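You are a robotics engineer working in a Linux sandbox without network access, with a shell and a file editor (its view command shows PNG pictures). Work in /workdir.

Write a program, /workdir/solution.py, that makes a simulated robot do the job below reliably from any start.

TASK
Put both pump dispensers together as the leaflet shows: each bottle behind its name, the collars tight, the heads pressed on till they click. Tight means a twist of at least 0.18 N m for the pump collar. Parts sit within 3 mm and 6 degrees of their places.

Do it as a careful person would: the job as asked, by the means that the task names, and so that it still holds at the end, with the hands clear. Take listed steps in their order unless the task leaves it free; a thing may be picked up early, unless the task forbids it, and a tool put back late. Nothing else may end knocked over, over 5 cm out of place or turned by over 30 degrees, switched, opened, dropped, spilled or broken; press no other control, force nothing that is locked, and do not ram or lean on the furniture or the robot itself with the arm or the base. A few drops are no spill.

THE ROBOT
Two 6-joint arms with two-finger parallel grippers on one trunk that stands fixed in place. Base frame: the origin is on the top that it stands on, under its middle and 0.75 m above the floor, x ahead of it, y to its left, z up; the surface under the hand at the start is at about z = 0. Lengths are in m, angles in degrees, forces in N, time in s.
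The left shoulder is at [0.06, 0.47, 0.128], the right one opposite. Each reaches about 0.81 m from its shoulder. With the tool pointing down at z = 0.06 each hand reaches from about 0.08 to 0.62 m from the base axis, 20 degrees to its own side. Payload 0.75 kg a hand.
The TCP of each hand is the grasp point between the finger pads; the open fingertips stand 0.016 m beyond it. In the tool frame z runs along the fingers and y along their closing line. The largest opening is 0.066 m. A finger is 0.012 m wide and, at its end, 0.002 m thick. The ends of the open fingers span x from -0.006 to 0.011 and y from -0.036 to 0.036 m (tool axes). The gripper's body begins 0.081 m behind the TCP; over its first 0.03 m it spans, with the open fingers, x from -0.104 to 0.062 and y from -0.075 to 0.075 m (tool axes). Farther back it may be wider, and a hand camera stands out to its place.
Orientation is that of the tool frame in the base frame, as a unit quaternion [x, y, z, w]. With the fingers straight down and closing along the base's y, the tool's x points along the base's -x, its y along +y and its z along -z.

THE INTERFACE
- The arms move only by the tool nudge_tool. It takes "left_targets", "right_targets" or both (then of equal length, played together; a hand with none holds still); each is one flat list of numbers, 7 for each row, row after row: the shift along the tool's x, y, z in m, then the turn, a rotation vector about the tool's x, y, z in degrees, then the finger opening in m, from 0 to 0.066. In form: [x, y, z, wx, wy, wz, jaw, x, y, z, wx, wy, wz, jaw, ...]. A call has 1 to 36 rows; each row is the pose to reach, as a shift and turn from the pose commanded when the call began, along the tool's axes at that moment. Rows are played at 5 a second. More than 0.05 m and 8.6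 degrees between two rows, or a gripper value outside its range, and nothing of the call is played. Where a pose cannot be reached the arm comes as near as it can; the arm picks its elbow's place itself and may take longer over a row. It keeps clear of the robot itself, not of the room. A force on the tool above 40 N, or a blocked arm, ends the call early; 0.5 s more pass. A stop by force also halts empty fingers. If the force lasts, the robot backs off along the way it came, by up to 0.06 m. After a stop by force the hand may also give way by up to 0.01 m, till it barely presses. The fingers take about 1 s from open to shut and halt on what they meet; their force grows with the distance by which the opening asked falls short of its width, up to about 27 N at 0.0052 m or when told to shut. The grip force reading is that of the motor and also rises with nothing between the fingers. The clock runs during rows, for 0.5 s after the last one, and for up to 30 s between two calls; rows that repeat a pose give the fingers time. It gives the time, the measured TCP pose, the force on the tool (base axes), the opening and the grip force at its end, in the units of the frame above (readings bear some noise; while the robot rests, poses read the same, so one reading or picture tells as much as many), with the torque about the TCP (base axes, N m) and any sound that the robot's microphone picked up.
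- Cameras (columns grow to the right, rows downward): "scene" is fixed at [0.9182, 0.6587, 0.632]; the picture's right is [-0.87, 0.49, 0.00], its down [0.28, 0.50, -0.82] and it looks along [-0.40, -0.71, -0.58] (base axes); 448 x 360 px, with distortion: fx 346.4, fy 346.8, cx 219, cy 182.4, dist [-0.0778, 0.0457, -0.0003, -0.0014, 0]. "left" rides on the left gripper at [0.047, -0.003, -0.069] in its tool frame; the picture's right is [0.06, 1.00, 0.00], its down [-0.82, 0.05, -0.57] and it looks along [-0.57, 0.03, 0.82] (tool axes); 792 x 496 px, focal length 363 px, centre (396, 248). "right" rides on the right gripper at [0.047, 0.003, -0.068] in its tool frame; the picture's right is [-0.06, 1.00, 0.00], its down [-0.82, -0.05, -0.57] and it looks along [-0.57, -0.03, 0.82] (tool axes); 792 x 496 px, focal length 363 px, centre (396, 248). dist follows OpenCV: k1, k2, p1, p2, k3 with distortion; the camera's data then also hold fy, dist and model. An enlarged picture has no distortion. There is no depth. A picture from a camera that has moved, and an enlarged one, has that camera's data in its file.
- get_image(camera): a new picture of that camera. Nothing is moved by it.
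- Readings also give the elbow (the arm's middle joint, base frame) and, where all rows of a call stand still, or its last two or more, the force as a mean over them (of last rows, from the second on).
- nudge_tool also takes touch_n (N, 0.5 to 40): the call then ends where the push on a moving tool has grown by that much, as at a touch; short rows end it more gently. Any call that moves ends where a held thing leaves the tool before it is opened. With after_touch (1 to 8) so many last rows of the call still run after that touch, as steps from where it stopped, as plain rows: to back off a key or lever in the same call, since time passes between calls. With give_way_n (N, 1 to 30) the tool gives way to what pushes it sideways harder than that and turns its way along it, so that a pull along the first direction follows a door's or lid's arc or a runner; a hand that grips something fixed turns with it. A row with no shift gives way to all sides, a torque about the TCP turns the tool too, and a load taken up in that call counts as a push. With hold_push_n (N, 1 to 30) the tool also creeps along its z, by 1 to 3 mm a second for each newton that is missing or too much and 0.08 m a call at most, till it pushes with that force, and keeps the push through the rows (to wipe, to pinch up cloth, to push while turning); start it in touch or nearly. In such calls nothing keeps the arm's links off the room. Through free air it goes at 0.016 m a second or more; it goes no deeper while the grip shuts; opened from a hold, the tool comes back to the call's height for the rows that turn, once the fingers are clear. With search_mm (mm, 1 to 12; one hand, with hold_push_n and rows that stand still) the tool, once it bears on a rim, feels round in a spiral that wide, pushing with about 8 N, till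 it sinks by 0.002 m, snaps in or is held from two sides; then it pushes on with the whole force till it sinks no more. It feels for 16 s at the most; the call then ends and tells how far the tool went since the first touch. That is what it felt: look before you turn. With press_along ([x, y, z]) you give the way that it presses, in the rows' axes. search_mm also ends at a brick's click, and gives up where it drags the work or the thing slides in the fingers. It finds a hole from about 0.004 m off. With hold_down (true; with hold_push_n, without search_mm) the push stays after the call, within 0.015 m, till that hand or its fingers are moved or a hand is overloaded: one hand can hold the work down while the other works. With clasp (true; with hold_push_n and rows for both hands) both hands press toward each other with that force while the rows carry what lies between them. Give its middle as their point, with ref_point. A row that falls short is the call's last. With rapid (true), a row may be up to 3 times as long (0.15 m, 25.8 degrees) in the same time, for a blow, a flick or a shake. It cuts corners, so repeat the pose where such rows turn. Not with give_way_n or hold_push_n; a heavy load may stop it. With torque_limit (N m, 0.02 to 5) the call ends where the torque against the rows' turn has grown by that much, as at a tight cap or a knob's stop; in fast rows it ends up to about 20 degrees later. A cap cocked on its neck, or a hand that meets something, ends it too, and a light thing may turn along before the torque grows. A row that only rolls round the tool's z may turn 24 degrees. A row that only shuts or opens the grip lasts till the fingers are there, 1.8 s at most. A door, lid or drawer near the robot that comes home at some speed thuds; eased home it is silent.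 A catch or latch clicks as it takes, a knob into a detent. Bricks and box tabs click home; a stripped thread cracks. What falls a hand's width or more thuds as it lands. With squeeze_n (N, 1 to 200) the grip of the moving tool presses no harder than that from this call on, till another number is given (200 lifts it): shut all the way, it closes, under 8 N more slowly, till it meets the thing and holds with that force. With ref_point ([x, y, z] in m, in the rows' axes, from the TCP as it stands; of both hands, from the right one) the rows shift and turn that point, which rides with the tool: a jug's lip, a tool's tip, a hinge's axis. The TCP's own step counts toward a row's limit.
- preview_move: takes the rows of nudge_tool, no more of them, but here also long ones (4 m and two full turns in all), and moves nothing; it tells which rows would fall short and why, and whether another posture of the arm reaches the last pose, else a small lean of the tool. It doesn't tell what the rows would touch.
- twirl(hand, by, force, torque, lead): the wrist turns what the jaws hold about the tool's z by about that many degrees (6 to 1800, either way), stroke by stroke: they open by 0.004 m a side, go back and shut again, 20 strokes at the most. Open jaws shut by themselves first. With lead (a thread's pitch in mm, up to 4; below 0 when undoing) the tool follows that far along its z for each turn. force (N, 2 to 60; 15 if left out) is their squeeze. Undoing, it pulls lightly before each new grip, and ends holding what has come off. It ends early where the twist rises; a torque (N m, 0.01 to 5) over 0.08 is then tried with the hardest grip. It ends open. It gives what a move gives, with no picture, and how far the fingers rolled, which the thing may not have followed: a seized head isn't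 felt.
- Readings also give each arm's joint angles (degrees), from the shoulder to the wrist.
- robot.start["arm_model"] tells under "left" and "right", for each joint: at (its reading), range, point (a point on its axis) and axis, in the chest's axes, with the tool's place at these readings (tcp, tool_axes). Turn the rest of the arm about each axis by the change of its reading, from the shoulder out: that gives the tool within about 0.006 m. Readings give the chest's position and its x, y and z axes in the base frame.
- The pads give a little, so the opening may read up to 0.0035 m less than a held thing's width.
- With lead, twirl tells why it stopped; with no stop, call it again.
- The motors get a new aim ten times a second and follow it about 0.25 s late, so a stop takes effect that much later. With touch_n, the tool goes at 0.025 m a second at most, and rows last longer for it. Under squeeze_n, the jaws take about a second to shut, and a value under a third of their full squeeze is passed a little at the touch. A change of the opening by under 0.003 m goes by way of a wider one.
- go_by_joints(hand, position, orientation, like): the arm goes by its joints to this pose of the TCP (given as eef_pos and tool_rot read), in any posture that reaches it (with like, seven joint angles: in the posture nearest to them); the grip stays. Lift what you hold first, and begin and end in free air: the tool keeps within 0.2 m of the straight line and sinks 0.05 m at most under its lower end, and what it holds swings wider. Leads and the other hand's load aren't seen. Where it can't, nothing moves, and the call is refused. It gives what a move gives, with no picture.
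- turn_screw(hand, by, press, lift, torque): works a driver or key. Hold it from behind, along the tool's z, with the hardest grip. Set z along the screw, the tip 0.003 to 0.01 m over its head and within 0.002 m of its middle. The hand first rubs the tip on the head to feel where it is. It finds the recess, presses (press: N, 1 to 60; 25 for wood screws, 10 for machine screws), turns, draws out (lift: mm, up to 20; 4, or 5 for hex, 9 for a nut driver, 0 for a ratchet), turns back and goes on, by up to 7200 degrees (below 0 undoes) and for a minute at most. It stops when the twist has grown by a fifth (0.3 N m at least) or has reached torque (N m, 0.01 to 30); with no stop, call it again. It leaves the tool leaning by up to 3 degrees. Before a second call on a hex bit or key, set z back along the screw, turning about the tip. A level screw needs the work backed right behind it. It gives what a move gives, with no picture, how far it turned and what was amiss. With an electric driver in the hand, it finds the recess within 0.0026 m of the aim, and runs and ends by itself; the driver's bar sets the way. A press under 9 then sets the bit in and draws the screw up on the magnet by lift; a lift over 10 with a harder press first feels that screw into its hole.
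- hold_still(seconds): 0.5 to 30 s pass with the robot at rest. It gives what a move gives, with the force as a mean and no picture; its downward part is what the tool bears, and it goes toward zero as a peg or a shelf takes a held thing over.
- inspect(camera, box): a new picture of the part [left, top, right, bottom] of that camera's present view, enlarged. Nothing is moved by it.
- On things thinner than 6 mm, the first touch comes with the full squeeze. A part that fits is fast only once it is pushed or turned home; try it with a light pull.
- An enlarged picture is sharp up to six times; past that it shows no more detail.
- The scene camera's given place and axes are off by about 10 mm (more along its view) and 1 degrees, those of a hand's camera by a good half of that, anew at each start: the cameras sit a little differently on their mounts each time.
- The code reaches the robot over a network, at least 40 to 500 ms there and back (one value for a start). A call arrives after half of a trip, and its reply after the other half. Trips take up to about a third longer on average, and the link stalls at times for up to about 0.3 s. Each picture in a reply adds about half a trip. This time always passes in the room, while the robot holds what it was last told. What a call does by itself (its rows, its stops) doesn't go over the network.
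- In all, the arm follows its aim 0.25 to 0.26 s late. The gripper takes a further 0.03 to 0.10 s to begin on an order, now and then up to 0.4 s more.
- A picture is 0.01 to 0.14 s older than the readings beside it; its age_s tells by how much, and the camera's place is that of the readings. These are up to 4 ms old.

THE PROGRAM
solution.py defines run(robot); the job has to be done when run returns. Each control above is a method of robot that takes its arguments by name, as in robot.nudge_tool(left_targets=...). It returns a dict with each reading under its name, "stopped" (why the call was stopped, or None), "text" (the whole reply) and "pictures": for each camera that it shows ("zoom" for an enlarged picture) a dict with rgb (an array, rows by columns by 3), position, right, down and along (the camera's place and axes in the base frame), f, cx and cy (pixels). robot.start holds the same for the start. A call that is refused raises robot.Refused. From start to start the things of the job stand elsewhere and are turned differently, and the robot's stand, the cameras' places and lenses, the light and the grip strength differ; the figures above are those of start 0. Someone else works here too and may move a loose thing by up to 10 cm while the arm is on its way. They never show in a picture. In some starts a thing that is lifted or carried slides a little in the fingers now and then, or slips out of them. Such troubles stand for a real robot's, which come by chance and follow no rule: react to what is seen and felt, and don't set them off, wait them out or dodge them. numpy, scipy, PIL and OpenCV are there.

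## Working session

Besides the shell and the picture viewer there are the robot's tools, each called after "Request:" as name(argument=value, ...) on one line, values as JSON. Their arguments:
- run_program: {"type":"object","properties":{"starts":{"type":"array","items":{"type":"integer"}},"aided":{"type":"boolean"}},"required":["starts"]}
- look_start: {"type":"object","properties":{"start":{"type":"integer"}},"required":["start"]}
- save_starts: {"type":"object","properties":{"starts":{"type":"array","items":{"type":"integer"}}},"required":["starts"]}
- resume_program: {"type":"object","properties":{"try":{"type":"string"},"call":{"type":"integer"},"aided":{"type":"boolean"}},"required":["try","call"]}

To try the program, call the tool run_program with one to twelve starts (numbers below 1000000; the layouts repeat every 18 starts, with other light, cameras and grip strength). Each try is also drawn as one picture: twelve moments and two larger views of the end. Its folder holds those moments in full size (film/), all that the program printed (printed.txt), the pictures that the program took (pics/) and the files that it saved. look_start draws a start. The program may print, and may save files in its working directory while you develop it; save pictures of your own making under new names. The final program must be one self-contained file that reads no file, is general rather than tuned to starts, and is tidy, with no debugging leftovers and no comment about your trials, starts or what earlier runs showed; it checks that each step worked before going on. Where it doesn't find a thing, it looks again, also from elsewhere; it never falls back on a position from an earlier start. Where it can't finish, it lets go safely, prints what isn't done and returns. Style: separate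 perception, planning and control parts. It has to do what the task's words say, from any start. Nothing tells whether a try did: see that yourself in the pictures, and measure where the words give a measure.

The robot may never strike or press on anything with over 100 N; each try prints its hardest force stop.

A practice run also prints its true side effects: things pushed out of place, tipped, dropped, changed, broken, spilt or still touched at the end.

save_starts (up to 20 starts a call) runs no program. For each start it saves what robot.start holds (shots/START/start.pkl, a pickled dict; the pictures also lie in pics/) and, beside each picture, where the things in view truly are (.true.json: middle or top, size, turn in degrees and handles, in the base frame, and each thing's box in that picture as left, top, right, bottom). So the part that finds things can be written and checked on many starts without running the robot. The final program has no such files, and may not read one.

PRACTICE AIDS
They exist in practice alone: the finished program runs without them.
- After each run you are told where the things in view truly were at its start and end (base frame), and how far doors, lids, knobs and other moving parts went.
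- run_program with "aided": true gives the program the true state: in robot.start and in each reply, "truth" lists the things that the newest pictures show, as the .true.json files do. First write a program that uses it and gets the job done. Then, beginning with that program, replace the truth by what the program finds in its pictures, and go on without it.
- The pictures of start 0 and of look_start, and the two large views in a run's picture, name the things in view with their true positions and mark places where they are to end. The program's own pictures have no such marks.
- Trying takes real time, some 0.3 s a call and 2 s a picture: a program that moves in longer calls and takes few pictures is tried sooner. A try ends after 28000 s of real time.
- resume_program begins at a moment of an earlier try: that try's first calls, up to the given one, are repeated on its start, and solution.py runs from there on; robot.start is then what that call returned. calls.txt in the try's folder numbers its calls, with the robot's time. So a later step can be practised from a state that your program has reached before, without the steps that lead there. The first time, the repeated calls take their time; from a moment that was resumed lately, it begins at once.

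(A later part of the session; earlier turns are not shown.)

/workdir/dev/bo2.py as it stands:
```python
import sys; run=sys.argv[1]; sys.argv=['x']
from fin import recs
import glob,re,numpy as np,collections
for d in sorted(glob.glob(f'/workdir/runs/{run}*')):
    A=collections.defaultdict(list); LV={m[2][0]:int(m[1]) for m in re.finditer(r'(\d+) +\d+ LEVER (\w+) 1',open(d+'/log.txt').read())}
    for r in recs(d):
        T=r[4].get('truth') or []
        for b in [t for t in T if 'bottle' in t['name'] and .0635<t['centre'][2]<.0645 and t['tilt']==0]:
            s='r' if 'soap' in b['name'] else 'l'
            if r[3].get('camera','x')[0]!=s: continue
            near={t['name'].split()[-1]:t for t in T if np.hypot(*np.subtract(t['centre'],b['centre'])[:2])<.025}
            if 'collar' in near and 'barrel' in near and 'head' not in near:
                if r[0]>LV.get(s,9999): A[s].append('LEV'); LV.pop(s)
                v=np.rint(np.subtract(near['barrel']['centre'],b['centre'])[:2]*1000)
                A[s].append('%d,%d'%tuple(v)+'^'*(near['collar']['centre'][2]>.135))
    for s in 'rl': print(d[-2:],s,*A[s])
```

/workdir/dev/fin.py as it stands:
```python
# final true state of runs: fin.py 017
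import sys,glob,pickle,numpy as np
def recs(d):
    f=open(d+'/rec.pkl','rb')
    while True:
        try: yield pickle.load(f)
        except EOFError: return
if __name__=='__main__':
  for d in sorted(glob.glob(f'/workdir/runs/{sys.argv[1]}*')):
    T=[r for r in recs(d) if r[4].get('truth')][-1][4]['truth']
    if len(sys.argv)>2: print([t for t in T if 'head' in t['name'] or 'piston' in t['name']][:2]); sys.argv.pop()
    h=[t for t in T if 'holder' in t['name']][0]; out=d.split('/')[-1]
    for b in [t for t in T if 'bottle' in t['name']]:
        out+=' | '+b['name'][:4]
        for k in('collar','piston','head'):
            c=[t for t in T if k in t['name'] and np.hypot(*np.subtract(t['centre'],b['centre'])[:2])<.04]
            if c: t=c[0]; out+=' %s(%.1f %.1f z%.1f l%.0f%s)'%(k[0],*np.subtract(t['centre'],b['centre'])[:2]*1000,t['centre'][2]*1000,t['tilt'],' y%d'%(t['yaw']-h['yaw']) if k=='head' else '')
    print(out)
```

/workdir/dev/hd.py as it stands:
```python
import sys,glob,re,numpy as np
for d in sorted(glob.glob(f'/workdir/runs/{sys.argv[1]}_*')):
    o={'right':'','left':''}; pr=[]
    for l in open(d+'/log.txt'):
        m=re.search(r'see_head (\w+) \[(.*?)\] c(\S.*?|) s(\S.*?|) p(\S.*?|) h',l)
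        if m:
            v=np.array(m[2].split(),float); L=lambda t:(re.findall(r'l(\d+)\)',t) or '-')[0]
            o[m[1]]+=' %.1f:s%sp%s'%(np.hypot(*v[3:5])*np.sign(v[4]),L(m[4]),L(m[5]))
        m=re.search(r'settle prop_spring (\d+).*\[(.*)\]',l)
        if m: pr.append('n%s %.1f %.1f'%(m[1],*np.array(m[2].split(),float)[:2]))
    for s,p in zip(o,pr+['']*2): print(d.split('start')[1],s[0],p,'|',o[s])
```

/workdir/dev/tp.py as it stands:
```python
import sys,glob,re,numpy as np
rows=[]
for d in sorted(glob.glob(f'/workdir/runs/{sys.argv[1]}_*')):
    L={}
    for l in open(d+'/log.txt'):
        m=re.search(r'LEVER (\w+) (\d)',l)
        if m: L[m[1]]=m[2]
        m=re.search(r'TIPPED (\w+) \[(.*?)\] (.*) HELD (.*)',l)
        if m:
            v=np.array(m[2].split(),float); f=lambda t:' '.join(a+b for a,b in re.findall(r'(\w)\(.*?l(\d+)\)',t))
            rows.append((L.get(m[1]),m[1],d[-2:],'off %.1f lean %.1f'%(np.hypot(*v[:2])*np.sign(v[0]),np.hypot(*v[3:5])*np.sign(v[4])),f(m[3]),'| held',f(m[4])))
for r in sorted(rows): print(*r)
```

Request:
run_program(starts=[78,79,80,81,82,83,84,85,86,87,88,89], aided=true)

```text
start 78: the program ran to its end; ended at 1295 s after 768 calls; force stops 0; side effects: none; picture: runs/027_start78/film.png
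truly, at the start (base frame, m): dispenser holder middle [0.432, 0.022, 0.019], turned 120.0 degrees; soap bottle middle [0.455, -0.352, 0.06], turned 91.0 degrees; neck seal middle [0.444, -0.252, 0.013], turned -89.0 degrees; pump barrel middle [0.54, -0.351, 0.062], turned -89.0 degrees; valve ball middle [0.514, -0.251, 0.027], turned -89.0 degrees; pump spring middle [0.589, -0.25, 0.021], turned -89.0 degrees; pump piston middle [0.61, -0.35, 0.03], turned -89.0 degrees; hand rub bottle middle [0.442, 0.326, 0.06], turned 89.0 degrees; neck seal middle [0.431, 0.226, 0.013], turned -91.0 degrees; pump barrel middle [0.527, 0.325, 0.062], turned -91.0 degrees; valve ball middle [0.501, 0.225, 0.027], turned -91.0 degrees; pump spring middle [0.576, 0.224, 0.021], turned -91.0 degrees; pump piston middle [0.597, 0.324, 0.03], turned -91.0 degrees; pump collar middle [0.671, -0.249, 0.022], turned -89.0 degrees; pump head middle [0.684, -0.349, 0.019], turned 91.0 degrees; pump collar middle [0.658, 0.223, 0.022], turned -91.0 degrees
truly, at the end (base frame, m): dispenser holder middle [0.451, -0.002, 0.019], turned 106.0 degrees; soap bottle middle [0.464, -0.046, 0.064], turned 107.0 degrees; pump piston middle [0.464, -0.046, 0.139], turned 1.0 degrees; hand rub bottle middle [0.439, 0.042, 0.064], turned 106.0 degrees; pump piston middle [0.44, 0.041, 0.139], turned -99.0 degrees; pump collar middle [0.464, -0.046, 0.119], turned -55.0 degrees; pump head middle [0.478, -0.041, 0.163], turned 102.0 degrees; pump collar middle [0.439, 0.042, 0.119], turned -114.0 degrees; pump head middle [0.455, 0.044, 0.162], turned 104.0 degrees; hand rub pump board middle [0.546, 0.275, 0.042], turned 89.0 degrees; soap pump board middle [0.559, -0.301, 0.042], turned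 91.0 degrees; napkin middle [0.383, -0.464, 0.02], its own corners [[0.359, -0.443, 0.001], [0.495, -0.436, 0.02], [0.465, -0.482, 0.064], [0.242, -0.484, 0.006]], 21% lying open; checked towel middle [0.346, 0.5, 0.023], its own corners [[0.341, 0.494, 0.001], [0.275, 0.428, 0.006], [0.38, 0.494, 0.03], [0.477, 0.478, 0.001]], 20% lying open; dispenser leaflet middle [0.194, 0.016, 0.133], turned 100.0 degrees

start 79: the program ran to its end; ended at 1348 s after 717 calls; force stops 0; side effects: none; picture: runs/027_start79/film.png
truly, at the start (base frame, m): dispenser holder middle [0.493, 0.004, 0.019], turned 77.0 degrees; soap bottle middle [0.442, -0.321, 0.06], turned 89.0 degrees; neck seal middle [0.433, -0.221, 0.013], turned -91.0 degrees; pump barrel middle [0.527, -0.322, 0.062], turned -91.0 degrees; valve ball middle [0.503, -0.222, 0.027], turned -91.0 degrees; pump spring middle [0.578, -0.223, 0.021], turned -91.0 degrees; pump piston middle [0.597, -0.323, 0.03], turned -91.0 degrees; hand rub bottle middle [0.465, 0.375, 0.06], turned 90.0 degrees; neck seal middle [0.456, 0.275, 0.013], turned -90.0 degrees; pump barrel middle [0.55, 0.375, 0.062], turned -90.0 degrees; valve ball middle [0.526, 0.275, 0.027], turned -90.0 degrees; pump spring middle [0.601, 0.276, 0.021], turned -90.0 degrees; pump piston middle [0.62, 0.376, 0.03], turned -90.0 degrees; pump collar middle [0.66, -0.224, 0.022], turned -91.0 degrees; pump head middle [0.67, -0.324, 0.019], turned 89.0 degrees; pump collar middle [0.683, 0.276, 0.022], turned -90.0 degrees
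truly, at the end (base frame, m): dispenser holder middle [0.467, -0.003, 0.019], turned 87.0 degrees; soap bottle middle [0.465, -0.048, 0.064], turned 87.0 degrees; pump piston middle [0.467, -0.047, 0.139], turned -78.0 degrees; hand rub bottle middle [0.47, 0.043, 0.064], turned 87.0 degrees; pump piston middle [0.471, 0.043, 0.139], turned -173.0 degrees; pump collar middle [0.465, -0.048, 0.119], turned -73.0 degrees; pump head middle [0.485, -0.046, 0.161], turned 87.0 degrees; pump collar middle [0.47, 0.043, 0.119], turned -125.0 degrees; pump head middle [0.488, 0.042, 0.162], turned 88.0 degrees; soap pump board middle [0.547, -0.272, 0.042], turned 89.0 degrees; hand rub pump board middle [0.57, 0.325, 0.042], turned 90.0 degrees; napkin middle [0.383, -0.464, 0.02], its own corners [[0.359, -0.443, 0.001], [0.495, -0.436, 0.02], [0.465, -0.482, 0.064], [0.242, -0.484, 0.006]], 21% lying open; checked towel middle [0.346, 0.5, 0.023], its own corners [[0.341, 0.494, 0.001], [0.275, 0.428, 0.006], [0.381, 0.494, 0.03], [0.477, 0.477, 0.001]], 20% lying open; dispenser leaflet middle [0.207, -0.021, 0.133], turned 78.0 degrees

start 80: the program ran to its end; ended at 1723 s after 996 calls; force stops 0; side effects: none; picture: runs/027_start80/film.png
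truly, at the start (base frame, m): dispenser holder middle [0.502, 0.001, 0.019], turned 84.0 degrees; soap bottle middle [0.452, -0.32, 0.06], turned 90.0 degrees; neck seal middle [0.442, -0.22, 0.013], turned -90.0 degrees; pump barrel middle [0.537, -0.321, 0.062], turned -90.0 degrees; valve ball middle [0.512, -0.22, 0.027], turned -90.0 degrees; pump spring middle [0.587, -0.221, 0.021], turned -90.0 degrees; pump piston middle [0.607, -0.321, 0.03], turned -90.0 degrees; hand rub bottle middle [0.427, 0.304, 0.06], turned 83.0 degrees; neck seal middle [0.405, 0.206, 0.013], turned -97.0 degrees; pump barrel middle [0.511, 0.294, 0.062], turned -97.0 degrees; valve ball middle [0.474, 0.197, 0.027], turned -97.0 degrees; pump spring middle [0.549, 0.188, 0.021], turned -97.0 degrees; pump piston middle [0.581, 0.285, 0.03], turned -97.0 degrees; pump collar middle [0.669, -0.221, 0.022], turned -90.0 degrees; pump head middle [0.68, -0.321, 0.019], turned 90.0 degrees; pump collar middle [0.63, 0.178, 0.022], turned -97.0 degrees
truly, at the end (base frame, m): dispenser holder middle [0.479, -0.006, 0.019], turned 91.0 degrees; soap bottle middle [0.48, -0.052, 0.064], turned 91.0 degrees; pump piston middle [0.481, -0.052, 0.139], turned -62.0 degrees; hand rub bottle middle [0.478, 0.039, 0.064], turned 91.0 degrees; pump piston middle [0.479, 0.038, 0.139], turned -29.0 degrees; pump collar middle [0.48, -0.052, 0.119], turned -69.0 degrees; pump head middle [0.499, -0.051, 0.161], turned 92.0 degrees; pump collar middle [0.478, 0.039, 0.119], turned -124.0 degrees; pump head middle [0.495, 0.037, 0.162], turned 91.0 degrees; hand rub pump board middle [0.525, 0.242, 0.042], turned 83.0 degrees; soap pump board middle [0.557, -0.271, 0.042], turned 90.0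 degrees; napkin middle [0.383, -0.464, 0.02], its own corners [[0.359, -0.443, 0.001], [0.495, -0.436, 0.02], [0.465, -0.482, 0.064], [0.242, -0.484, 0.006]], 21% lying open; checked towel middle [0.346, 0.5, 0.023], its own corners [[0.341, 0.494, 0.001], [0.275, 0.428, 0.006], [0.381, 0.494, 0.03], [0.477, 0.477, 0.001]], 20% lying open; dispenser leaflet middle [0.217, 0.01, 0.133], turned 86.0 degrees
Not done: setting the right head straight.

start 81: the program ran to its end; ended at 1709 s after 805 calls; force stops 0; side effects: none; picture: runs/027_start81/film.png
truly, at the start (base frame, m): dispenser holder middle [0.427, -0.011, 0.019], turned 64.0 degrees; soap bottle middle [0.458, -0.34, 0.06], turned 94.0 degrees; neck seal middle [0.442, -0.24, 0.013], turned -86.0 degrees; pump barrel middle [0.543, -0.334, 0.062], turned -86.0 degrees; valve ball middle [0.512, -0.236, 0.027], turned -86.0 degrees; pump spring middle [0.586, -0.231, 0.021], turned -86.0 degrees; pump piston middle [0.613, -0.33, 0.03], turned -86.0 degrees; hand rub bottle middle [0.443, 0.291, 0.06], turned 99.0 degrees; neck seal middle [0.45, 0.191, 0.013], turned -81.0 degrees; pump barrel middle [0.527, 0.305, 0.062], turned -80.0 degrees; valve ball middle [0.519, 0.202, 0.027], turned -81.0 degrees; pump spring middle [0.593, 0.215, 0.021], turned -81.0 degrees; pump piston middle [0.596, 0.317, 0.03], turned -81.0 degrees; pump collar middle [0.668, -0.226, 0.022], turned -86.0 degrees; pump head middle [0.686, -0.325, 0.019], turned 94.0 degrees; pump collar middle [0.674, 0.228, 0.022], turned -81.0 degrees
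truly, at the end (base frame, m): dispenser holder middle [0.437, 0.002, 0.019], turned 78.0 degrees; soap bottle middle [0.427, -0.043, 0.064], turned 168.0 degrees; pump piston middle [0.429, -0.043, 0.139], turned -6.0 degrees; hand rub bottle middle [0.447, 0.047, 0.064], turned 78.0 degrees; pump piston middle [0.449, 0.047, 0.139], turned -117.0 degrees; pump collar middle [0.427, -0.043, 0.119], turned -73.0 degrees; pump head middle [0.447, -0.046, 0.161], turned 77.0 degrees; pump collar middle [0.447, 0.047, 0.119], turned -114.0 degrees; pump head middle [0.468, 0.042, 0.161], turned 77.0 degrees; hand rub pump board middle [0.555, 0.259, 0.042], turned 99.0 degrees; soap pump board middle [0.56, -0.283, 0.042], turned 94.0 degrees; napkin middle [0.383, -0.464, 0.02], its own corners [[0.359, -0.443, 0.001], [0.495, -0.436, 0.02], [0.465, -0.482, 0.064], [0.242, -0.484, 0.006]], 21% lying open; checked towel middle [0.346, 0.5, 0.023], its own corners [[0.341, 0.494, 0.001], [0.275, 0.428, 0.006], [0.381, 0.494, 0.03], [0.477, 0.477, 0.001]], 20% lying open; dispenser leaflet middle [0.189, -0.07, 0.133], turned 93.0 degrees

start 82: the program ran to its end; ended at 1227 s after 713 calls; force stops 0; side effects: none; picture: runs/027_start82/film.png
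truly, at the start (base frame, m): dispenser holder middle [0.506, -0.009, 0.019], turned 76.0 degrees; soap bottle middle [0.436, -0.311, 0.06], turned 88.0 degrees; neck seal middle [0.431, -0.21, 0.013], turned -92.0 degrees; pump barrel middle [0.521, -0.314, 0.062], turned -92.0 degrees; valve ball middle [0.501, -0.213, 0.027], turned -92.0 degrees; pump spring middle [0.576, -0.216, 0.021], turned -92.0 degrees; pump piston middle [0.591, -0.317, 0.03], turned -92.0 degrees; hand rub bottle middle [0.437, 0.296, 0.06], turned 98.0 degrees; neck seal middle [0.441, 0.195, 0.013], turned -82.0 degrees; pump barrel middle [0.522, 0.307, 0.062], turned -82.0 degrees; valve ball middle [0.511, 0.205, 0.027], turned -82.0 degrees; pump spring middle [0.585, 0.215, 0.021], turned -82.0 degrees; pump piston middle [0.591, 0.317, 0.03], turned -82.0 degrees; pump collar middle [0.657, -0.22, 0.022], turned -92.0 degrees; pump head middle [0.665, -0.32, 0.019], turned 88.0 degrees; pump collar middle [0.666, 0.226, 0.022], turned -82.0 degrees
truly, at the end (base frame, m): dispenser holder middle [0.479, -0.006, 0.019], turned 89.0 degrees; soap bottle middle [0.479, -0.052, 0.064], turned 87.0 degrees; pump piston middle [0.48, -0.052, 0.139], turned -71.0 degrees; hand rub bottle middle [0.48, 0.04, 0.064], turned 89.0 degrees; pump piston middle [0.481, 0.041, 0.139], turned -47.0 degrees; pump collar middle [0.479, -0.052, 0.119], turned -84.0 degrees; pump head middle [0.499, -0.052, 0.161], turned 90.0 degrees; pump collar middle [0.48, 0.04, 0.119], turned -125.0 degrees; pump head middle [0.499, 0.042, 0.162], turned 87.0 degrees; soap pump board middle [0.543, -0.265, 0.042], turned 88.0 degrees; hand rub pump board middle [0.548, 0.261, 0.042], turned 98.0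 degrees; napkin middle [0.383, -0.464, 0.02], its own corners [[0.359, -0.443, 0.001], [0.495, -0.436, 0.02], [0.465, -0.482, 0.064], [0.242, -0.484, 0.006]], 21% lying open; checked towel middle [0.346, 0.5, 0.023], its own corners [[0.341, 0.494, 0.001], [0.275, 0.428, 0.006], [0.381, 0.494, 0.03], [0.477, 0.477, 0.001]], 20% lying open; dispenser leaflet middle [0.208, -0.05, 0.133], turned 77.0 degrees

start 83: the program ran to its end; ended at 1892 s after 974 calls; force stops 0; side effects: none; picture: runs/027_start83/film.png
truly, at the start (base frame, m): dispenser holder middle [0.522, -0.065, 0.019], turned 88.0 degrees; soap bottle middle [0.449, -0.347, 0.06], turned 90.0 degrees; neck seal middle [0.439, -0.247, 0.013], turned -90.0 degrees; pump barrel middle [0.534, -0.347, 0.062], turned -90.0 degrees; valve ball middle [0.509, -0.247, 0.027], turned -90.0 degrees; pump spring middle [0.584, -0.247, 0.021], turned -90.0 degrees; pump piston middle [0.604, -0.347, 0.03], turned -90.0 degrees; hand rub bottle middle [0.417, 0.293, 0.06], turned 90.0 degrees; neck seal middle [0.407, 0.193, 0.013], turned -90.0 degrees; pump barrel middle [0.502, 0.293, 0.062], turned -90.0 degrees; valve ball middle [0.477, 0.193, 0.027], turned -90.0 degrees; pump spring middle [0.552, 0.193, 0.021], turned -90.0 degrees; pump piston middle [0.572, 0.293, 0.03], turned -90.0 degrees; pump collar middle [0.666, -0.247, 0.022], turned -90.0 degrees; pump head middle [0.678, -0.347, 0.019], turned 90.0 degrees; pump collar middle [0.634, 0.193, 0.022], turned -90.0 degrees
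truly, at the end (base frame, m): dispenser holder middle [0.5, -0.047, 0.019], turned 92.0 degrees; soap bottle middle [0.501, -0.092, 0.064], turned 92.0 degrees; pump piston middle [0.5, -0.092, 0.139], turned -2.0 degrees; hand rub bottle middle [0.498, -0.001, 0.064], turned 91.0 degrees; pump piston middle [0.5, 0.0, 0.139], turned -97.0 degrees; pump collar middle [0.501, -0.092, 0.119], turned -70.0 degrees; pump head middle [0.513, -0.091, 0.164], turned 92.0 degrees; pump collar middle [0.498, -0.001, 0.119], turned -121.0 degrees; pump head middle [0.519, 0.002, 0.161], turned 95.0 degrees; hand rub pump board middle [0.522, 0.243, 0.042], turned 90.0 degrees; soap pump board middle [0.554, -0.297, 0.042], turned 90.0 degrees; napkin middle [0.383, -0.464, 0.02], its own corners [[0.359, -0.443, 0.001], [0.495, -0.436, 0.02], [0.465, -0.482, 0.064], [0.242, -0.484, 0.006]], 21% lying open; checked towel middle [0.346, 0.5, 0.023], its own corners [[0.341, 0.494, 0.001], [0.275, 0.428, 0.006], [0.381, 0.494, 0.03], [0.477, 0.477, 0.001]], 20% lying open; dispenser leaflet middle [0.194, -0.074, 0.133], turned 81.0 degrees

start 84: the program ran to its end; ended at 1439 s after 747 calls; force stops 1, the hardest at 40 N; side effects: none; picture: runs/027_start84/film.png
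truly, at the start (base frame, m): dispenser holder middle [0.455, -0.012, 0.019], turned 111.0 degrees; soap bottle middle [0.443, -0.314, 0.06], turned 85.0 degrees; neck seal middle [0.441, -0.213, 0.013], turned -95.0 degrees; pump barrel middle [0.528, -0.321, 0.062], turned -95.0 degrees; valve ball middle [0.511, -0.219, 0.027], turned -95.0 degrees; pump spring middle [0.586, -0.225, 0.021], turned -95.0 degrees; pump piston middle [0.598, -0.326, 0.03], turned -95.0 degrees; hand rub bottle middle [0.425, 0.305, 0.06], turned 97.0 degrees; neck seal middle [0.427, 0.204, 0.013], turned -83.0 degrees; pump barrel middle [0.509, 0.315, 0.062], turned -83.0 degrees; pump spring middle [0.571, 0.221, 0.021], turned -83.0 degrees; pump piston middle [0.579, 0.323, 0.03], turned -83.0 degrees; pump collar middle [0.668, -0.232, 0.022], turned -95.0 degrees; pump head middle [0.671, -0.333, 0.019], turned 85.0 degrees; pump collar middle [0.652, 0.231, 0.022], turned -83.0 degrees; pump head middle [0.652, 0.332, 0.019], turned 97.0 degrees
truly, at the end (base frame, m): dispenser holder middle [0.448, -0.008, 0.019], turned 99.0 degrees; soap bottle middle [0.457, -0.053, 0.064], turned 100.0 degrees; pump piston middle [0.458, -0.054, 0.139], turned -76.0 degrees; hand rub bottle middle [0.44, 0.038, 0.064], turned 99.0 degrees; pump piston middle [0.442, 0.038, 0.139], turned -37.0 degrees; pump collar middle [0.457, -0.053, 0.119], turned -70.0 degrees; pump head middle [0.474, -0.053, 0.163], turned 101.0 degrees; pump collar middle [0.44, 0.038, 0.119], turned -114.0 degrees; pump head middle [0.458, 0.041, 0.162], turned 98.0 degrees; dispenser leaflet middle [0.215, -0.038, 0.133], turned 81.0 degrees; soap pump board middle [0.552, -0.272, 0.042], turned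 85.0 degrees; hand rub pump board middle [0.535, 0.268, 0.042], turned 97.0 degrees; napkin middle [0.383, -0.464, 0.02], its own corners [[0.359, -0.443, 0.001], [0.495, -0.436, 0.02], [0.465, -0.482, 0.064], [0.242, -0.484, 0.006]], 21% lying open
Gave up: a move was stopped (stopped in row 5 (right hand): the force on the tool passed its limit at 40 N (the readings are from after the stop); the commanded pose is now the measured one).

start 85: the program ran to its end; ended at 1408 s after 822 calls; force stops 0; side effects: none; picture: runs/027_start85/film.png
truly, at the start (base frame, m): dispenser holder middle [0.593, -0.055, 0.019], turned 106.0 degrees; soap bottle middle [0.452, -0.353, 0.06], turned 92.0 degrees; neck seal middle [0.439, -0.253, 0.013], turned -88.0 degrees; pump barrel middle [0.537, -0.351, 0.062], turned -88.0 degrees; pump spring middle [0.584, -0.249, 0.021], turned -88.0 degrees; pump piston middle [0.607, -0.349, 0.03], turned -88.0 degrees; hand rub bottle middle [0.411, 0.328, 0.06], turned 92.0 degrees; neck seal middle [0.404, 0.228, 0.013], turned -88.0 degrees; pump barrel middle [0.496, 0.331, 0.062], turned -88.0 degrees; valve ball middle [0.474, 0.23, 0.027], turned -88.0 degrees; pump spring middle [0.549, 0.233, 0.021], turned -88.0 degrees; pump piston middle [0.566, 0.333, 0.03], turned -88.0 degrees; pump collar middle [0.666, -0.247, 0.022], turned -88.0 degrees; pump head middle [0.68, -0.347, 0.019], turned 92.0 degrees; pump collar middle [0.631, 0.236, 0.022], turned -88.0 degrees; pump head middle [0.639, 0.336, 0.019], turned 92.0 degrees
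truly, at the end (base frame, m): dispenser holder middle [0.561, -0.046, 0.019], turned 98.0 degrees; soap bottle middle [0.566, -0.092, 0.064], turned 97.0 degrees; pump piston middle [0.567, -0.092, 0.139], turned -4.0 degrees; hand rub bottle middle [0.555, -0.001, 0.064], turned 98.0 degrees; pump piston middle [0.557, -0.001, 0.139], turned -121.0 degrees; pump collar middle [0.566, -0.092, 0.119], turned -59.0 degrees; pump head middle [0.582, -0.091, 0.163], turned 95.0 degrees; pump collar middle [0.555, -0.001, 0.119], turned -123.0 degrees; pump head middle [0.576, -0.001, 0.161], turned 90.0 degrees; hand rub pump board middle [0.517, 0.282, 0.042], turned 92.0 degrees; soap pump board middle [0.555, -0.3, 0.042], turned 92.0 degrees; napkin middle [0.383, -0.464, 0.02], its own corners [[0.359, -0.443, 0.001], [0.495, -0.436, 0.02], [0.465, -0.482, 0.064], [0.242, -0.484, 0.006]], 21% lying open; checked towel middle [0.346, 0.5, 0.023], its own corners [[0.341, 0.494, 0.001], [0.275, 0.428, 0.006], [0.381, 0.494, 0.03], [0.477, 0.477, 0.001]], 20% lying open; dispenser leaflet middle [0.234, -0.108, 0.133], turned 86.0 degrees

start 86: the program ran to its end; ended at 1330 s after 728 calls; force stops 0; side effects: none; picture: runs/027_start86/film.png
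truly, at the start (base frame, m): dispenser holder middle [0.619, -0.061, 0.019], turned 80.0 degrees; soap bottle middle [0.443, -0.334, 0.06], turned 87.0 degrees; neck seal middle [0.438, -0.234, 0.013], turned -93.0 degrees; pump barrel middle [0.528, -0.338, 0.062], turned -93.0 degrees; valve ball middle [0.508, -0.237, 0.027], turned -93.0 degrees; pump spring middle [0.583, -0.241, 0.021], turned -93.0 degrees; pump piston middle [0.598, -0.341, 0.03], turned -93.0 degrees; hand rub bottle middle [0.444, 0.358, 0.06], turned 80.0 degrees; neck seal middle [0.417, 0.261, 0.013], turned -100.0 degrees; pump barrel middle [0.527, 0.343, 0.062], turned -100.0 degrees; valve ball middle [0.486, 0.249, 0.027], turned -100.0 degrees; pump spring middle [0.56, 0.236, 0.021], turned -100.0 degrees; pump piston middle [0.596, 0.331, 0.03], turned -100.0 degrees; pump collar middle [0.665, -0.244, 0.022], turned -93.0 degrees; pump head middle [0.672, -0.345, 0.019], turned 87.0 degrees; pump collar middle [0.641, 0.222, 0.022], turned -100.0 degrees
truly, at the end (base frame, m): dispenser holder middle [0.601, -0.06, 0.019], turned 90.0 degrees; soap bottle middle [0.601, -0.106, 0.064], turned 90.0 degrees; pump piston middle [0.601, -0.106, 0.139], turned -70.0 degrees; hand rub bottle middle [0.6, -0.013, 0.064], turned 90.0 degrees; pump piston middle [0.602, -0.013, 0.139], turned -106.0 degrees; pump collar middle [0.601, -0.106, 0.119], turned -71.0 degrees; pump head middle [0.616, -0.106, 0.163], turned 89.0 degrees; pump collar middle [0.6, -0.013, 0.119], turned -134.0 degrees; pump head middle [0.619, -0.012, 0.161], turned 92.0 degrees; hand rub pump board middle [0.539, 0.291, 0.042], turned 80.0 degrees; soap pump board middle [0.551, -0.289, 0.042],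 turned 87.0 degrees; napkin middle [0.383, -0.464, 0.02], its own corners [[0.359, -0.443, 0.001], [0.495, -0.436, 0.02], [0.465, -0.482, 0.064], [0.242, -0.484, 0.006]], 21% lying open; checked towel middle [0.346, 0.5, 0.023], its own corners [[0.341, 0.494, 0.001], [0.275, 0.428, 0.006], [0.38, 0.494, 0.03], [0.477, 0.478, 0.001]], 20% lying open; dispenser leaflet middle [0.208, -0.059, 0.133], turned 82.0 degrees

start 87: the program ran to its end; ended at 1258 s after 766 calls; force stops 0; side effects: none; picture: runs/027_start87/film.png
truly, at the start (base frame, m): dispenser holder middle [0.614, -0.045, 0.019], turned 96.0 degrees; soap bottle middle [0.452, -0.338, 0.06], turned 88.0 degrees; neck seal middle [0.446, -0.237, 0.013], turned -92.0 degrees; pump barrel middle [0.537, -0.341, 0.062], turned -92.0 degrees; valve ball middle [0.516, -0.24, 0.027], turned -92.0 degrees; pump spring middle [0.591, -0.243, 0.021], turned -92.0 degrees; pump piston middle [0.607, -0.343, 0.03], turned -92.0 degrees; hand rub bottle middle [0.425, 0.28, 0.06], turned 108.0 degrees; neck seal middle [0.447, 0.182, 0.013], turned -72.0 degrees; pump barrel middle [0.506, 0.307, 0.062], turned -72.0 degrees; valve ball middle [0.513, 0.204, 0.027], turned -72.0 degrees; pump spring middle [0.585, 0.228, 0.021], turned -72.0 degrees; pump piston middle [0.572, 0.329, 0.03], turned -72.0 degrees; pump collar middle [0.673, -0.246, 0.022], turned -92.0 degrees; pump head middle [0.681, -0.346, 0.019], turned 88.0 degrees; pump collar middle [0.663, 0.253, 0.022], turned -72.0 degrees
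truly, at the end (base frame, m): dispenser holder middle [0.594, -0.043, 0.019], turned 92.0 degrees; soap bottle middle [0.595, -0.089, 0.064], turned 92.0 degrees; pump piston middle [0.595, -0.09, 0.139], turned -70.0 degrees; hand rub bottle middle [0.593, 0.003, 0.064], turned 92.0 degrees; pump piston middle [0.594, 0.003, 0.139], turned -101.0 degrees; pump collar middle [0.595, -0.089, 0.119], turned -70.0 degrees; pump head middle [0.61, -0.091, 0.163], turned 90.0 degrees; pump collar middle [0.593, 0.003, 0.119], turned -106.0 degrees; pump head middle [0.61, 0.005, 0.162], turned 91.0 degrees; hand rub pump board middle [0.541, 0.266, 0.042], turned 108.0 degrees; soap pump board middle [0.559, -0.292, 0.042], turned 88.0 degrees; napkin middle [0.383, -0.464, 0.02], its own corners [[0.359, -0.443, 0.001], [0.495, -0.436, 0.02], [0.465, -0.482, 0.064], [0.242, -0.484, 0.006]], 21% lying open; checked towel middle [0.346, 0.5, 0.023], its own corners [[0.341, 0.494, 0.001], [0.275, 0.428, 0.006], [0.381, 0.494, 0.03], [0.477, 0.477, 0.001]], 20% lying open; dispenser leaflet middle [0.193, -0.034, 0.133], turned 99.0 degrees

start 88: the program ran to its end; ended at 1205 s after 717 calls; force stops 0; side effects: none; picture: runs/027_start88/film.png
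truly, at the start (base frame, m): dispenser holder middle [0.547, 0.015, 0.019], turned 90.0 degrees; soap bottle middle [0.453, -0.344, 0.06], turned 92.0 degrees; neck seal middle [0.438, -0.244, 0.013], turned -88.0 degrees; pump barrel middle [0.538, -0.34, 0.062], turned -88.0 degrees; valve ball middle [0.508, -0.241, 0.027], turned -88.0 degrees; pump spring middle [0.583, -0.238, 0.021], turned -88.0 degrees; pump piston middle [0.607, -0.337, 0.03], turned -88.0 degrees; hand rub bottle middle [0.43, 0.301, 0.06], turned 93.0 degrees; neck seal middle [0.426, 0.201, 0.013], turned -87.0 degrees; pump barrel middle [0.515, 0.306, 0.062], turned -87.0 degrees; valve ball middle [0.496, 0.204, 0.027], turned -87.0 degrees; pump spring middle [0.57, 0.209, 0.021], turned -87.0 degrees; pump piston middle [0.585, 0.309, 0.03], turned -87.0 degrees; pump collar middle [0.665, -0.235, 0.022], turned -88.0 degrees; pump head middle [0.681, -0.334, 0.019], turned 92.0 degrees; pump collar middle [0.652, 0.213, 0.022], turned -87.0 degrees
truly, at the end (base frame, m): dispenser holder middle [0.516, 0.012, 0.019], turned 92.0 degrees; soap bottle middle [0.517, -0.034, 0.064], turned 91.0 degrees; pump piston middle [0.519, -0.034, 0.139], turned -9.0 degrees; hand rub bottle middle [0.515, 0.057, 0.064], turned 92.0 degrees; pump piston middle [0.516, 0.057, 0.139], turned -112.0 degrees; pump collar middle [0.517, -0.034, 0.119], turned -72.0 degrees; pump head middle [0.537, -0.033, 0.161], turned 91.0 degrees; pump collar middle [0.515, 0.057, 0.119], turned -121.0 degrees; pump head middle [0.535, 0.057, 0.161], turned 92.0 degrees; hand rub pump board middle [0.538, 0.257, 0.042], turned 93.0 degrees; soap pump board middle [0.555, -0.289, 0.042], turned 92.0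 degrees; napkin middle [0.383, -0.464, 0.02], its own corners [[0.359, -0.443, 0.001], [0.495, -0.436, 0.02], [0.465, -0.482, 0.064], [0.242, -0.484, 0.006]], 21% lying open; checked towel middle [0.346, 0.5, 0.023], its own corners [[0.341, 0.494, 0.001], [0.275, 0.428, 0.006], [0.381, 0.494, 0.03], [0.477, 0.477, 0.001]], 20% lying open; dispenser leaflet middle [0.226, -0.106, 0.133], turned 85.0 degrees

start 89: the program ran to its end; ended at 1523 s after 950 calls; force stops 0; side effects: none; picture: runs/027_start89/film.png
truly, at the start (base frame, m): dispenser holder middle [0.535, -0.008, 0.019], turned 92.0 degrees; soap bottle middle [0.462, -0.327, 0.06], turned 92.0 degrees; neck seal middle [0.448, -0.227, 0.013], turned -88.0 degrees; pump barrel middle [0.547, -0.324, 0.062], turned -88.0 degrees; valve ball middle [0.518, -0.225, 0.027], turned -88.0 degrees; pump spring middle [0.593, -0.222, 0.021], turned -88.0 degrees; pump piston middle [0.617, -0.321, 0.03], turned -88.0 degrees; hand rub bottle middle [0.416, 0.314, 0.06], turned 91.0 degrees; neck seal middle [0.408, 0.214, 0.013], turned -89.0 degrees; pump barrel middle [0.501, 0.316, 0.062], turned -89.0 degrees; valve ball middle [0.478, 0.216, 0.027], turned -89.0 degrees; pump spring middle [0.553, 0.217, 0.021], turned -89.0 degrees; pump piston middle [0.571, 0.318, 0.03], turned -89.0 degrees; pump collar middle [0.675, -0.219, 0.022], turned -88.0 degrees; pump head middle [0.69, -0.319, 0.019], turned 92.0 degrees; pump collar middle [0.635, 0.219, 0.022], turned -89.0 degrees
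truly, at the end (base frame, m): dispenser holder middle [0.509, -0.01, 0.019], turned 91.0 degrees; soap bottle middle [0.51, -0.056, 0.064], turned 91.0 degrees; pump piston middle [0.511, -0.056, 0.139], turned -79.0 degrees; hand rub bottle middle [0.508, 0.036, 0.064], turned 91.0 degrees; pump barrel middle [0.508, 0.036, 0.075], turned -127.0 degrees; pump piston middle [0.508, 0.037, 0.139], turned -116.0 degrees; pump collar middle [0.51, -0.056, 0.119], turned -78.0 degrees; pump head middle [0.53, -0.055, 0.161], turned 91.0 degrees; pump collar middle [0.508, 0.036, 0.119], turned -130.0 degrees; pump head middle [0.524, 0.039, 0.163], turned 90.0 degrees; hand rub pump board middle [0.522, 0.267, 0.042], turned 91.0 degrees; soap pump board middle [0.564, -0.273, 0.042], turned 92.0 degrees; napkin middle [0.383, -0.464, 0.02], its own corners [[0.359, -0.443, 0.001], [0.495, -0.436, 0.02], [0.465, -0.482, 0.064], [0.242, -0.484, 0.006]], 21% lying open; checked towel middle [0.346, 0.5, 0.023], its own corners [[0.341, 0.494, 0.001], [0.275, 0.428, 0.006], [0.381, 0.494, 0.03], [0.477, 0.477, 0.001]], 20% lying open; dispenser leaflet middle [0.205, -0.059, 0.133], turned 84.0 degrees
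```

```bash
cd /workdir/dev; python3 bo2.py 027; python3 hd.py 027 | cut -c1-220; python3 tp.py 027 | cut -c1-200; grep -h "TROUBLE" /workdir/runs/027*/log.txt | grep -v torque | cut -c1-150
```

```text
78 r 0,-1^ 0,-1^ 0,-1^ 0,-1 0,-1 0,-1 0,-1 -1,-1 0,-1 -1,-1 -1,-1 LEV 0,0 0,0 1,-1 1,-1 1,-1 1,-1 1,0 0,-1 0,0 1,-1 0,0 0,0 0,0
78 l 0,-2^ 0,-2^ 0,-2^ 1,0 1,0 1,0 1,0 1,0 1,0 1,0 LEV 1,0 0,1 1,0 1,0 1,0 1,0 1,0 1,0 1,-1 1,-1 1,-1
79 r 0,1^ 0,1^ 0,1^ 0,-1 0,-1 -1,-1 -1,-1 -1,-1 -1,-1 -1,-1 -1,-1 LEV 0,-1 0,1 0,-1 0,-1 0,-1 -1,-1 -1,-1 -1,-1 -1,-1 0,0 0,0 0,0
79 l 1,0^ 1,0^ 1,0^ 0,0 0,0 1,-1 1,-1 1,-1 1,-1 LEV 0,-1 1,0 1,1 1,1 1,1 1,0 1,0 1,0 1,0 1,1 1,0 1,0 1,0
80 r 0,0^ 0,0^ 0,0^ -1,0 -1,0 -1,1 -1,1 -1,1 -1,1 -1,0 LEV -1,1 -1,1 0,0 0,0 0,0 0,0 0,0 0,0 0,0 0,0 0,0 0,0 0,0
80 l 1,0^ 1,0^ 1,0^ 1,-1 1,-1 0,0 0,0 0,0 LEV 0,0 0,0 1,0 1,0 1,0 1,0 1,0 1,0 1,0 1,0 1,0 0,0 0,0 0,0 0,0 0,0 0,0 0,0 1,0 1,0
81 r -1,0^ -1,0^ -1,0^ -1,0 -1,0 -1,0 -1,0 -1,0 -1,1 -1,0 -1,0 LEV -2,0 -1,0 0,0 0,0 0,0 0,0 -1,-1 0,0 0,0 0,0 0,0 0,0
81 l 1,0^ 1,0^ 1,0^ 0,0 0,0 0,1 0,0 0,1 0,1 0,1 0,1 0,1 LEV 0,0 0,0 -1,0 -1,0 -1,0 -1,0 -1,0 -1,0 -1,0 -1,0 -1,0
82 r 1,0^ 1,0^ 1,0^ -1,1 -1,1 0,0 0,0 -1,0 0,0 LEV 0,0 0,0 0,-1 0,-1 0,-1 -1,-1 0,-1 0,-1 0,-1 0,-1 0,-1 0,-1 0,-1 0,-1
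82 l 1,0^ 1,0^ 1,0^ 0,1 0,1 0,1 0,0 0,1 0,0 0,1 LEV 0,1 0,1 0,0 0,0 0,0 0,0 0,0 0,0 0,0 -1,-1 -1,-1 -1,-1
83 r 1,0^ 1,0^ 1,0^ 1,-1 1,-1 0,-1 0,-1 1,-1 1,-1 0,-1 0,-1 LEV 0,-1 0,0 1,1 1,1 1,1 1,0 1,0 0,0 0,0 1,1 1,0 1,0 1,0
83 l 0,1^ 0,1^ 0,1^ 0,0 0,0 -1,0 -1,0 -1,0 -1,0 -1,0 -1,0 -1,0 LEV -1,0 -1,0 0,0 0,0 0,0 -1,0 -1,1 -1,0 -1,0 -1,0 -1,0 -1,0 -1,0 -1,0 -1,0 -1,0 -1,0
84 r 2,1^ 2,1^ 2,1^ 1,-1 1,-1 1,-1 0,-1 1,-1 1,-1 1,-1 1,0 1,-1 LEV 1,-1 0,0 1,1 1,1 1,1 1,1 1,0 1,0 1,0 2,0 2,0 2,0
84 l 1,0^ 1,0^ 1,0^ 0,0 0,0 0,0 0,0 0,0 1,1 LEV 0,0 0,0 1,-1 1,-1 1,-1 1,0 1,0 1,-1 1,-1 1,0 1,0 1,0 1,0 1,0 1,0 1,0 1,0 1,0
85 r 0,-2^ 0,-2^ 0,-2^ 0,0 0,0 0,-1 0,0 0,0 0,0 0,-1 0,-1 0,-1 LEV 0,-1 0,-1 0,-1 0,-1 0,-1 1,0 1,0 1,0 0,-1 1,-1 1,0 1,0 0,-1 0,-1 0,-1
85 l 0,2^ 0,2^ 0,2^ 1,0 1,0 0,1 0,1 0,1 0,1 1,1 LEV 0,1 0,1 -1,0 -1,0 -1,0 -1,0 -1,0 -1,0 0,0 0,0 0,0
86 r 0,1^ 0,1^ 0,1^ 0,0 0,0 0,0 0,0 0,0 0,0 0,0 LEV 0,0 1,0 1,1 1,1 1,1 1,0 1,0 1,0 1,0 1,1 1,1 1,1 1,1 1,1
86 l 0,1^ 0,1^ 0,1^ 0,1 0,1 0,1 0,1 0,1 LEV 0,1 1,0 2,0 2,0 2,0 1,-1 1,0 1,0 1,-1 1,0 1,0 1,0 1,0
87 r 0,0^ 0,0^ 0,0^ 0,0 0,0 0,0 0,0 1,0 0,0 1,0 LEV 0,0 0,0 0,0 0,0 0,0 0,-1 0,-1 0,-1 0,-1 0,-1 0,-1 0,-1 0,-1 0,-1
87 l 1,-1^ 1,-1^ 1,-1^ 1,0 1,0 1,1 1,1 1,1 1,1 LEV 1,1 1,1 1,-1 1,-1 1,-1 1,-1 1,-1 0,-1 1,-1 1,-1 1,-1 1,-1
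88 r 1,-2^ 1,-2^ 1,-2^ 1,0 1,0 0,-1 0,-1 0,-1 0,-1 0,-1 LEV 0,-1 0,-1 -1,-1 -1,-1 -1,-1 0,-1 0,-1 0,0 -1,-1 -1,-1 0,-1 0,-1 0,-1 0,-1
88 l 0,0^ 0,0^ 0,0^ 0,1 0,1 0,0 0,0 0,0 0,1 LEV 0,0 0,0 0,0 0,0 0,0 -1,1 -1,1 -1,0 -1,0 0,0 0,0 0,0
89 r 1,1^ 1,1^ 1,1^ 1,0 1,0 0,0 0,-1 1,0 1,0 1,0 1,0 1,0 1,0 LEV 1,0 1,0 -1,-1 -1,-1 -1,-1 0,0 0,0 -1,0 -1,-1 -1,-1 -1,-1 -1,-1
89 l 2,-1^ 2,-1^ 2,-1^ 0,-1 0,-1 0,0 0,0 0,0 0,0 LEV 0,0 0,0 0,0 0,0 0,0 0,0 0,0 0,1 0,0 -1,0 -1,0 -1,0
78 r n4 0.0 0.0 |  -2.2:s-p3
78 l n1 0.2 -0.3 |  -1.5:s-p3
79 r n4 -0.1 -1.2 |  -3.7:s-p3 -5.0:s-p3 -0.6:s-p3
79 l n4 0.1 -0.8 |  0.8:s-p1 0.8:s-p1 0.7:s-p1
80 r n4 -0.1 -0.9 |  5.1:s-p6 6.7:s-p6 5.9:s-p6 6.3:s-p7 7.0:s-p6 5.3:s-p6 5.4:s-p6 5.3:s-p6 6.3:s-p6 5.7:s-p6 5.5:s-p6 5.6:s-p6
80 l n3 0.3 -0.2 |  3.4:s-p4 1.8:s-p3 1.7:s-p3 1.9:s-p3 2.0:s-p3 2.0:s-p3 2.2:s-p3 2.2:s-p3 2.2:s-p3 2.3:s-p3 2.3:s-p3 2.3:s-p3
81 r n4 0.6 0.2 |  1.7:s1p1 2.0:s2p2 2.3:s2p2 2.4:s2p2 2.5:s2p2
81 l n4 0.0 0.7 |  5.8:s3p8 5.7:s3p7 5.3:s3p8 5.1:s3p8 2.1:s3p4
82 r n4 0.2 0.4 |  1.7:s-p2
82 l n1 0.0 -0.0 |  2.0:s-p3
83 r n4 -0.4 0.1 |  -1.8:s-p3 -1.8:s-p3 -1.8:s-p3 -2.1:s-p3 -2.2:s-p3 -2.0:s-p3 -2.2:s-p3 -2.1:s-p3 -2.2:s-p3 -2.3:s-p3
83 l n4 0.1 0.3 |  4.9:s-p8 5.0:s-p8 4.9:s-p8 4.5:s-p8 2.0:s-p5 5.9:s-p8 7.3:s-p8 5.3:s-p8 2.4:s-p5 -1.0:s-p5
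84 r n4 -0.4 0.6 |  1.8:s-p1
84 l n4 0.2 0.4 |  1.8:s-p2
85 r n4 0.1 -0.0 |  8.3:s-p8 0.4:s-p1 1.0:s-p1
85 l n2 0.3 0.1 |  6.7:s-p9 5.4:s-p9 -1.6:s-p1
86 r n3 -0.2 -0.1 |  -1.3:s-p3 -1.1:s-p3
86 l n4 0.8 -0.4 |  3.0:s-p3 2.9:s-p3
87 r n1 0.1 0.0 |  -4.0:s-p3 -4.0:s-p3 -2.3:s-p3
87 l n2 -0.0 0.0 |  4.7:s-p4 1.1:s-p3 1.1:s-p3
88 r n4 -0.2 -0.1 |  0.7:s2p1
88 l n3 0.2 0.2 |  1.8:s2p2
89 r n2 0.1 -0.1 |  -2.7:s-p4 -1.9:s-p3 -1.7:s-p3 -2.7:s-p4 -2.9:s-p4 -3.3:s-p4 -0.7:s-p3
89 l n2 -0.3 -0.4 |  -3.8:s-p3 -3.3:s-p3 -3.4:s-p3 -4.0:s-p3 -3.8:s-p3 -4.6:s-p3 -3.8:s-p3
1 left 78 off -1.1 lean 2.4 c0 p2 h3 | held c1 p5 h9
1 left 79 off 1.4 lean 5.4 c0 p2 h6 | held c1 p5 h9
1 left 80 off 1.2 lean 5.5 c0 p4 h5 | held c1 p5 h9
1 left 81 off 3.3 lean 7.9 c0 s3 p9 h8 | held c0 s3 p11 h9
1 left 83 off 3.7 lean 7.3 c0 p9 h7 | held c1 p10 h9
1 left 85 off 3.4 lean 7.6 c0 p10 h8 | held c0 p11 h9
1 left 86 off 1.1 lean 5.9 c0 p3 h6 | held c1 p5 h9
1 left 87 off 1.5 lean 2.3 c0 p3 h2 | held c1 p6 h7
1 left 88 off 2.7 lean 7.6 c0 p8 h7 | held c1 p9 h9
1 right 78 off -1.8 lean -2.4 c0 p4 h2 | held c2 p8 h9
1 right 79 off 2.7 lean 7.5 c0 p7 h7 | held c0 p8 h9
1 right 80 off 2.9 lean 6.8 c0 p6 h7 | held c0 p9 h9
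1 right 81 off 2.4 lean 7.4 c0 s2 p7 h7 | held c0 s2 p8 h9
1 right 82 off 2.5 lean 7.0 c0 p6 h7 | held c0 p8 h9
1 right 83 off -4.2 lean -4.7 c0 p8 h5 | held c2 p6 h9
1 right 85 off -0.9 lean 1.3 c0 p1 h1 | held c2 p8 h9
1 right 88 off 2.8 lean 7.0 c0 p6 h7 | held c0 p8 h9
1 right 89 off 1.8 lean 7.5 c0 p8 h8 | held c0 p9 h9
 309   449 TROUBLE the left arm does not reach that far
 555  1141 TROUBLE the piston does not show between the fingers
 711  1220 TROUBLE the left arm does not reach that far
 578  1078 TROUBLE the piston does not show between the fingers
 737  1419 TROUBLE the right arm does not reach that far
 745  1434 TROUBLE the head is not in the fingers
 748  1439 TROUBLE a move was stopped (stopped in row 5 (right hand): the force on the tool passed its limit at 40 N (the readings are from after the 
 270   432 TROUBLE the right arm does not reach that far
 711  1285 TROUBLE the right arm does not reach that far
 290   408 TROUBLE the left arm does not reach that far
 749  1217 TROUBLE the right arm does not reach that far
 283   402 TROUBLE the left arm does not reach that far
 301   426 TROUBLE the left arm does not reach that far
 948  1517 TROUBLE the left arm does not reach that far
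```

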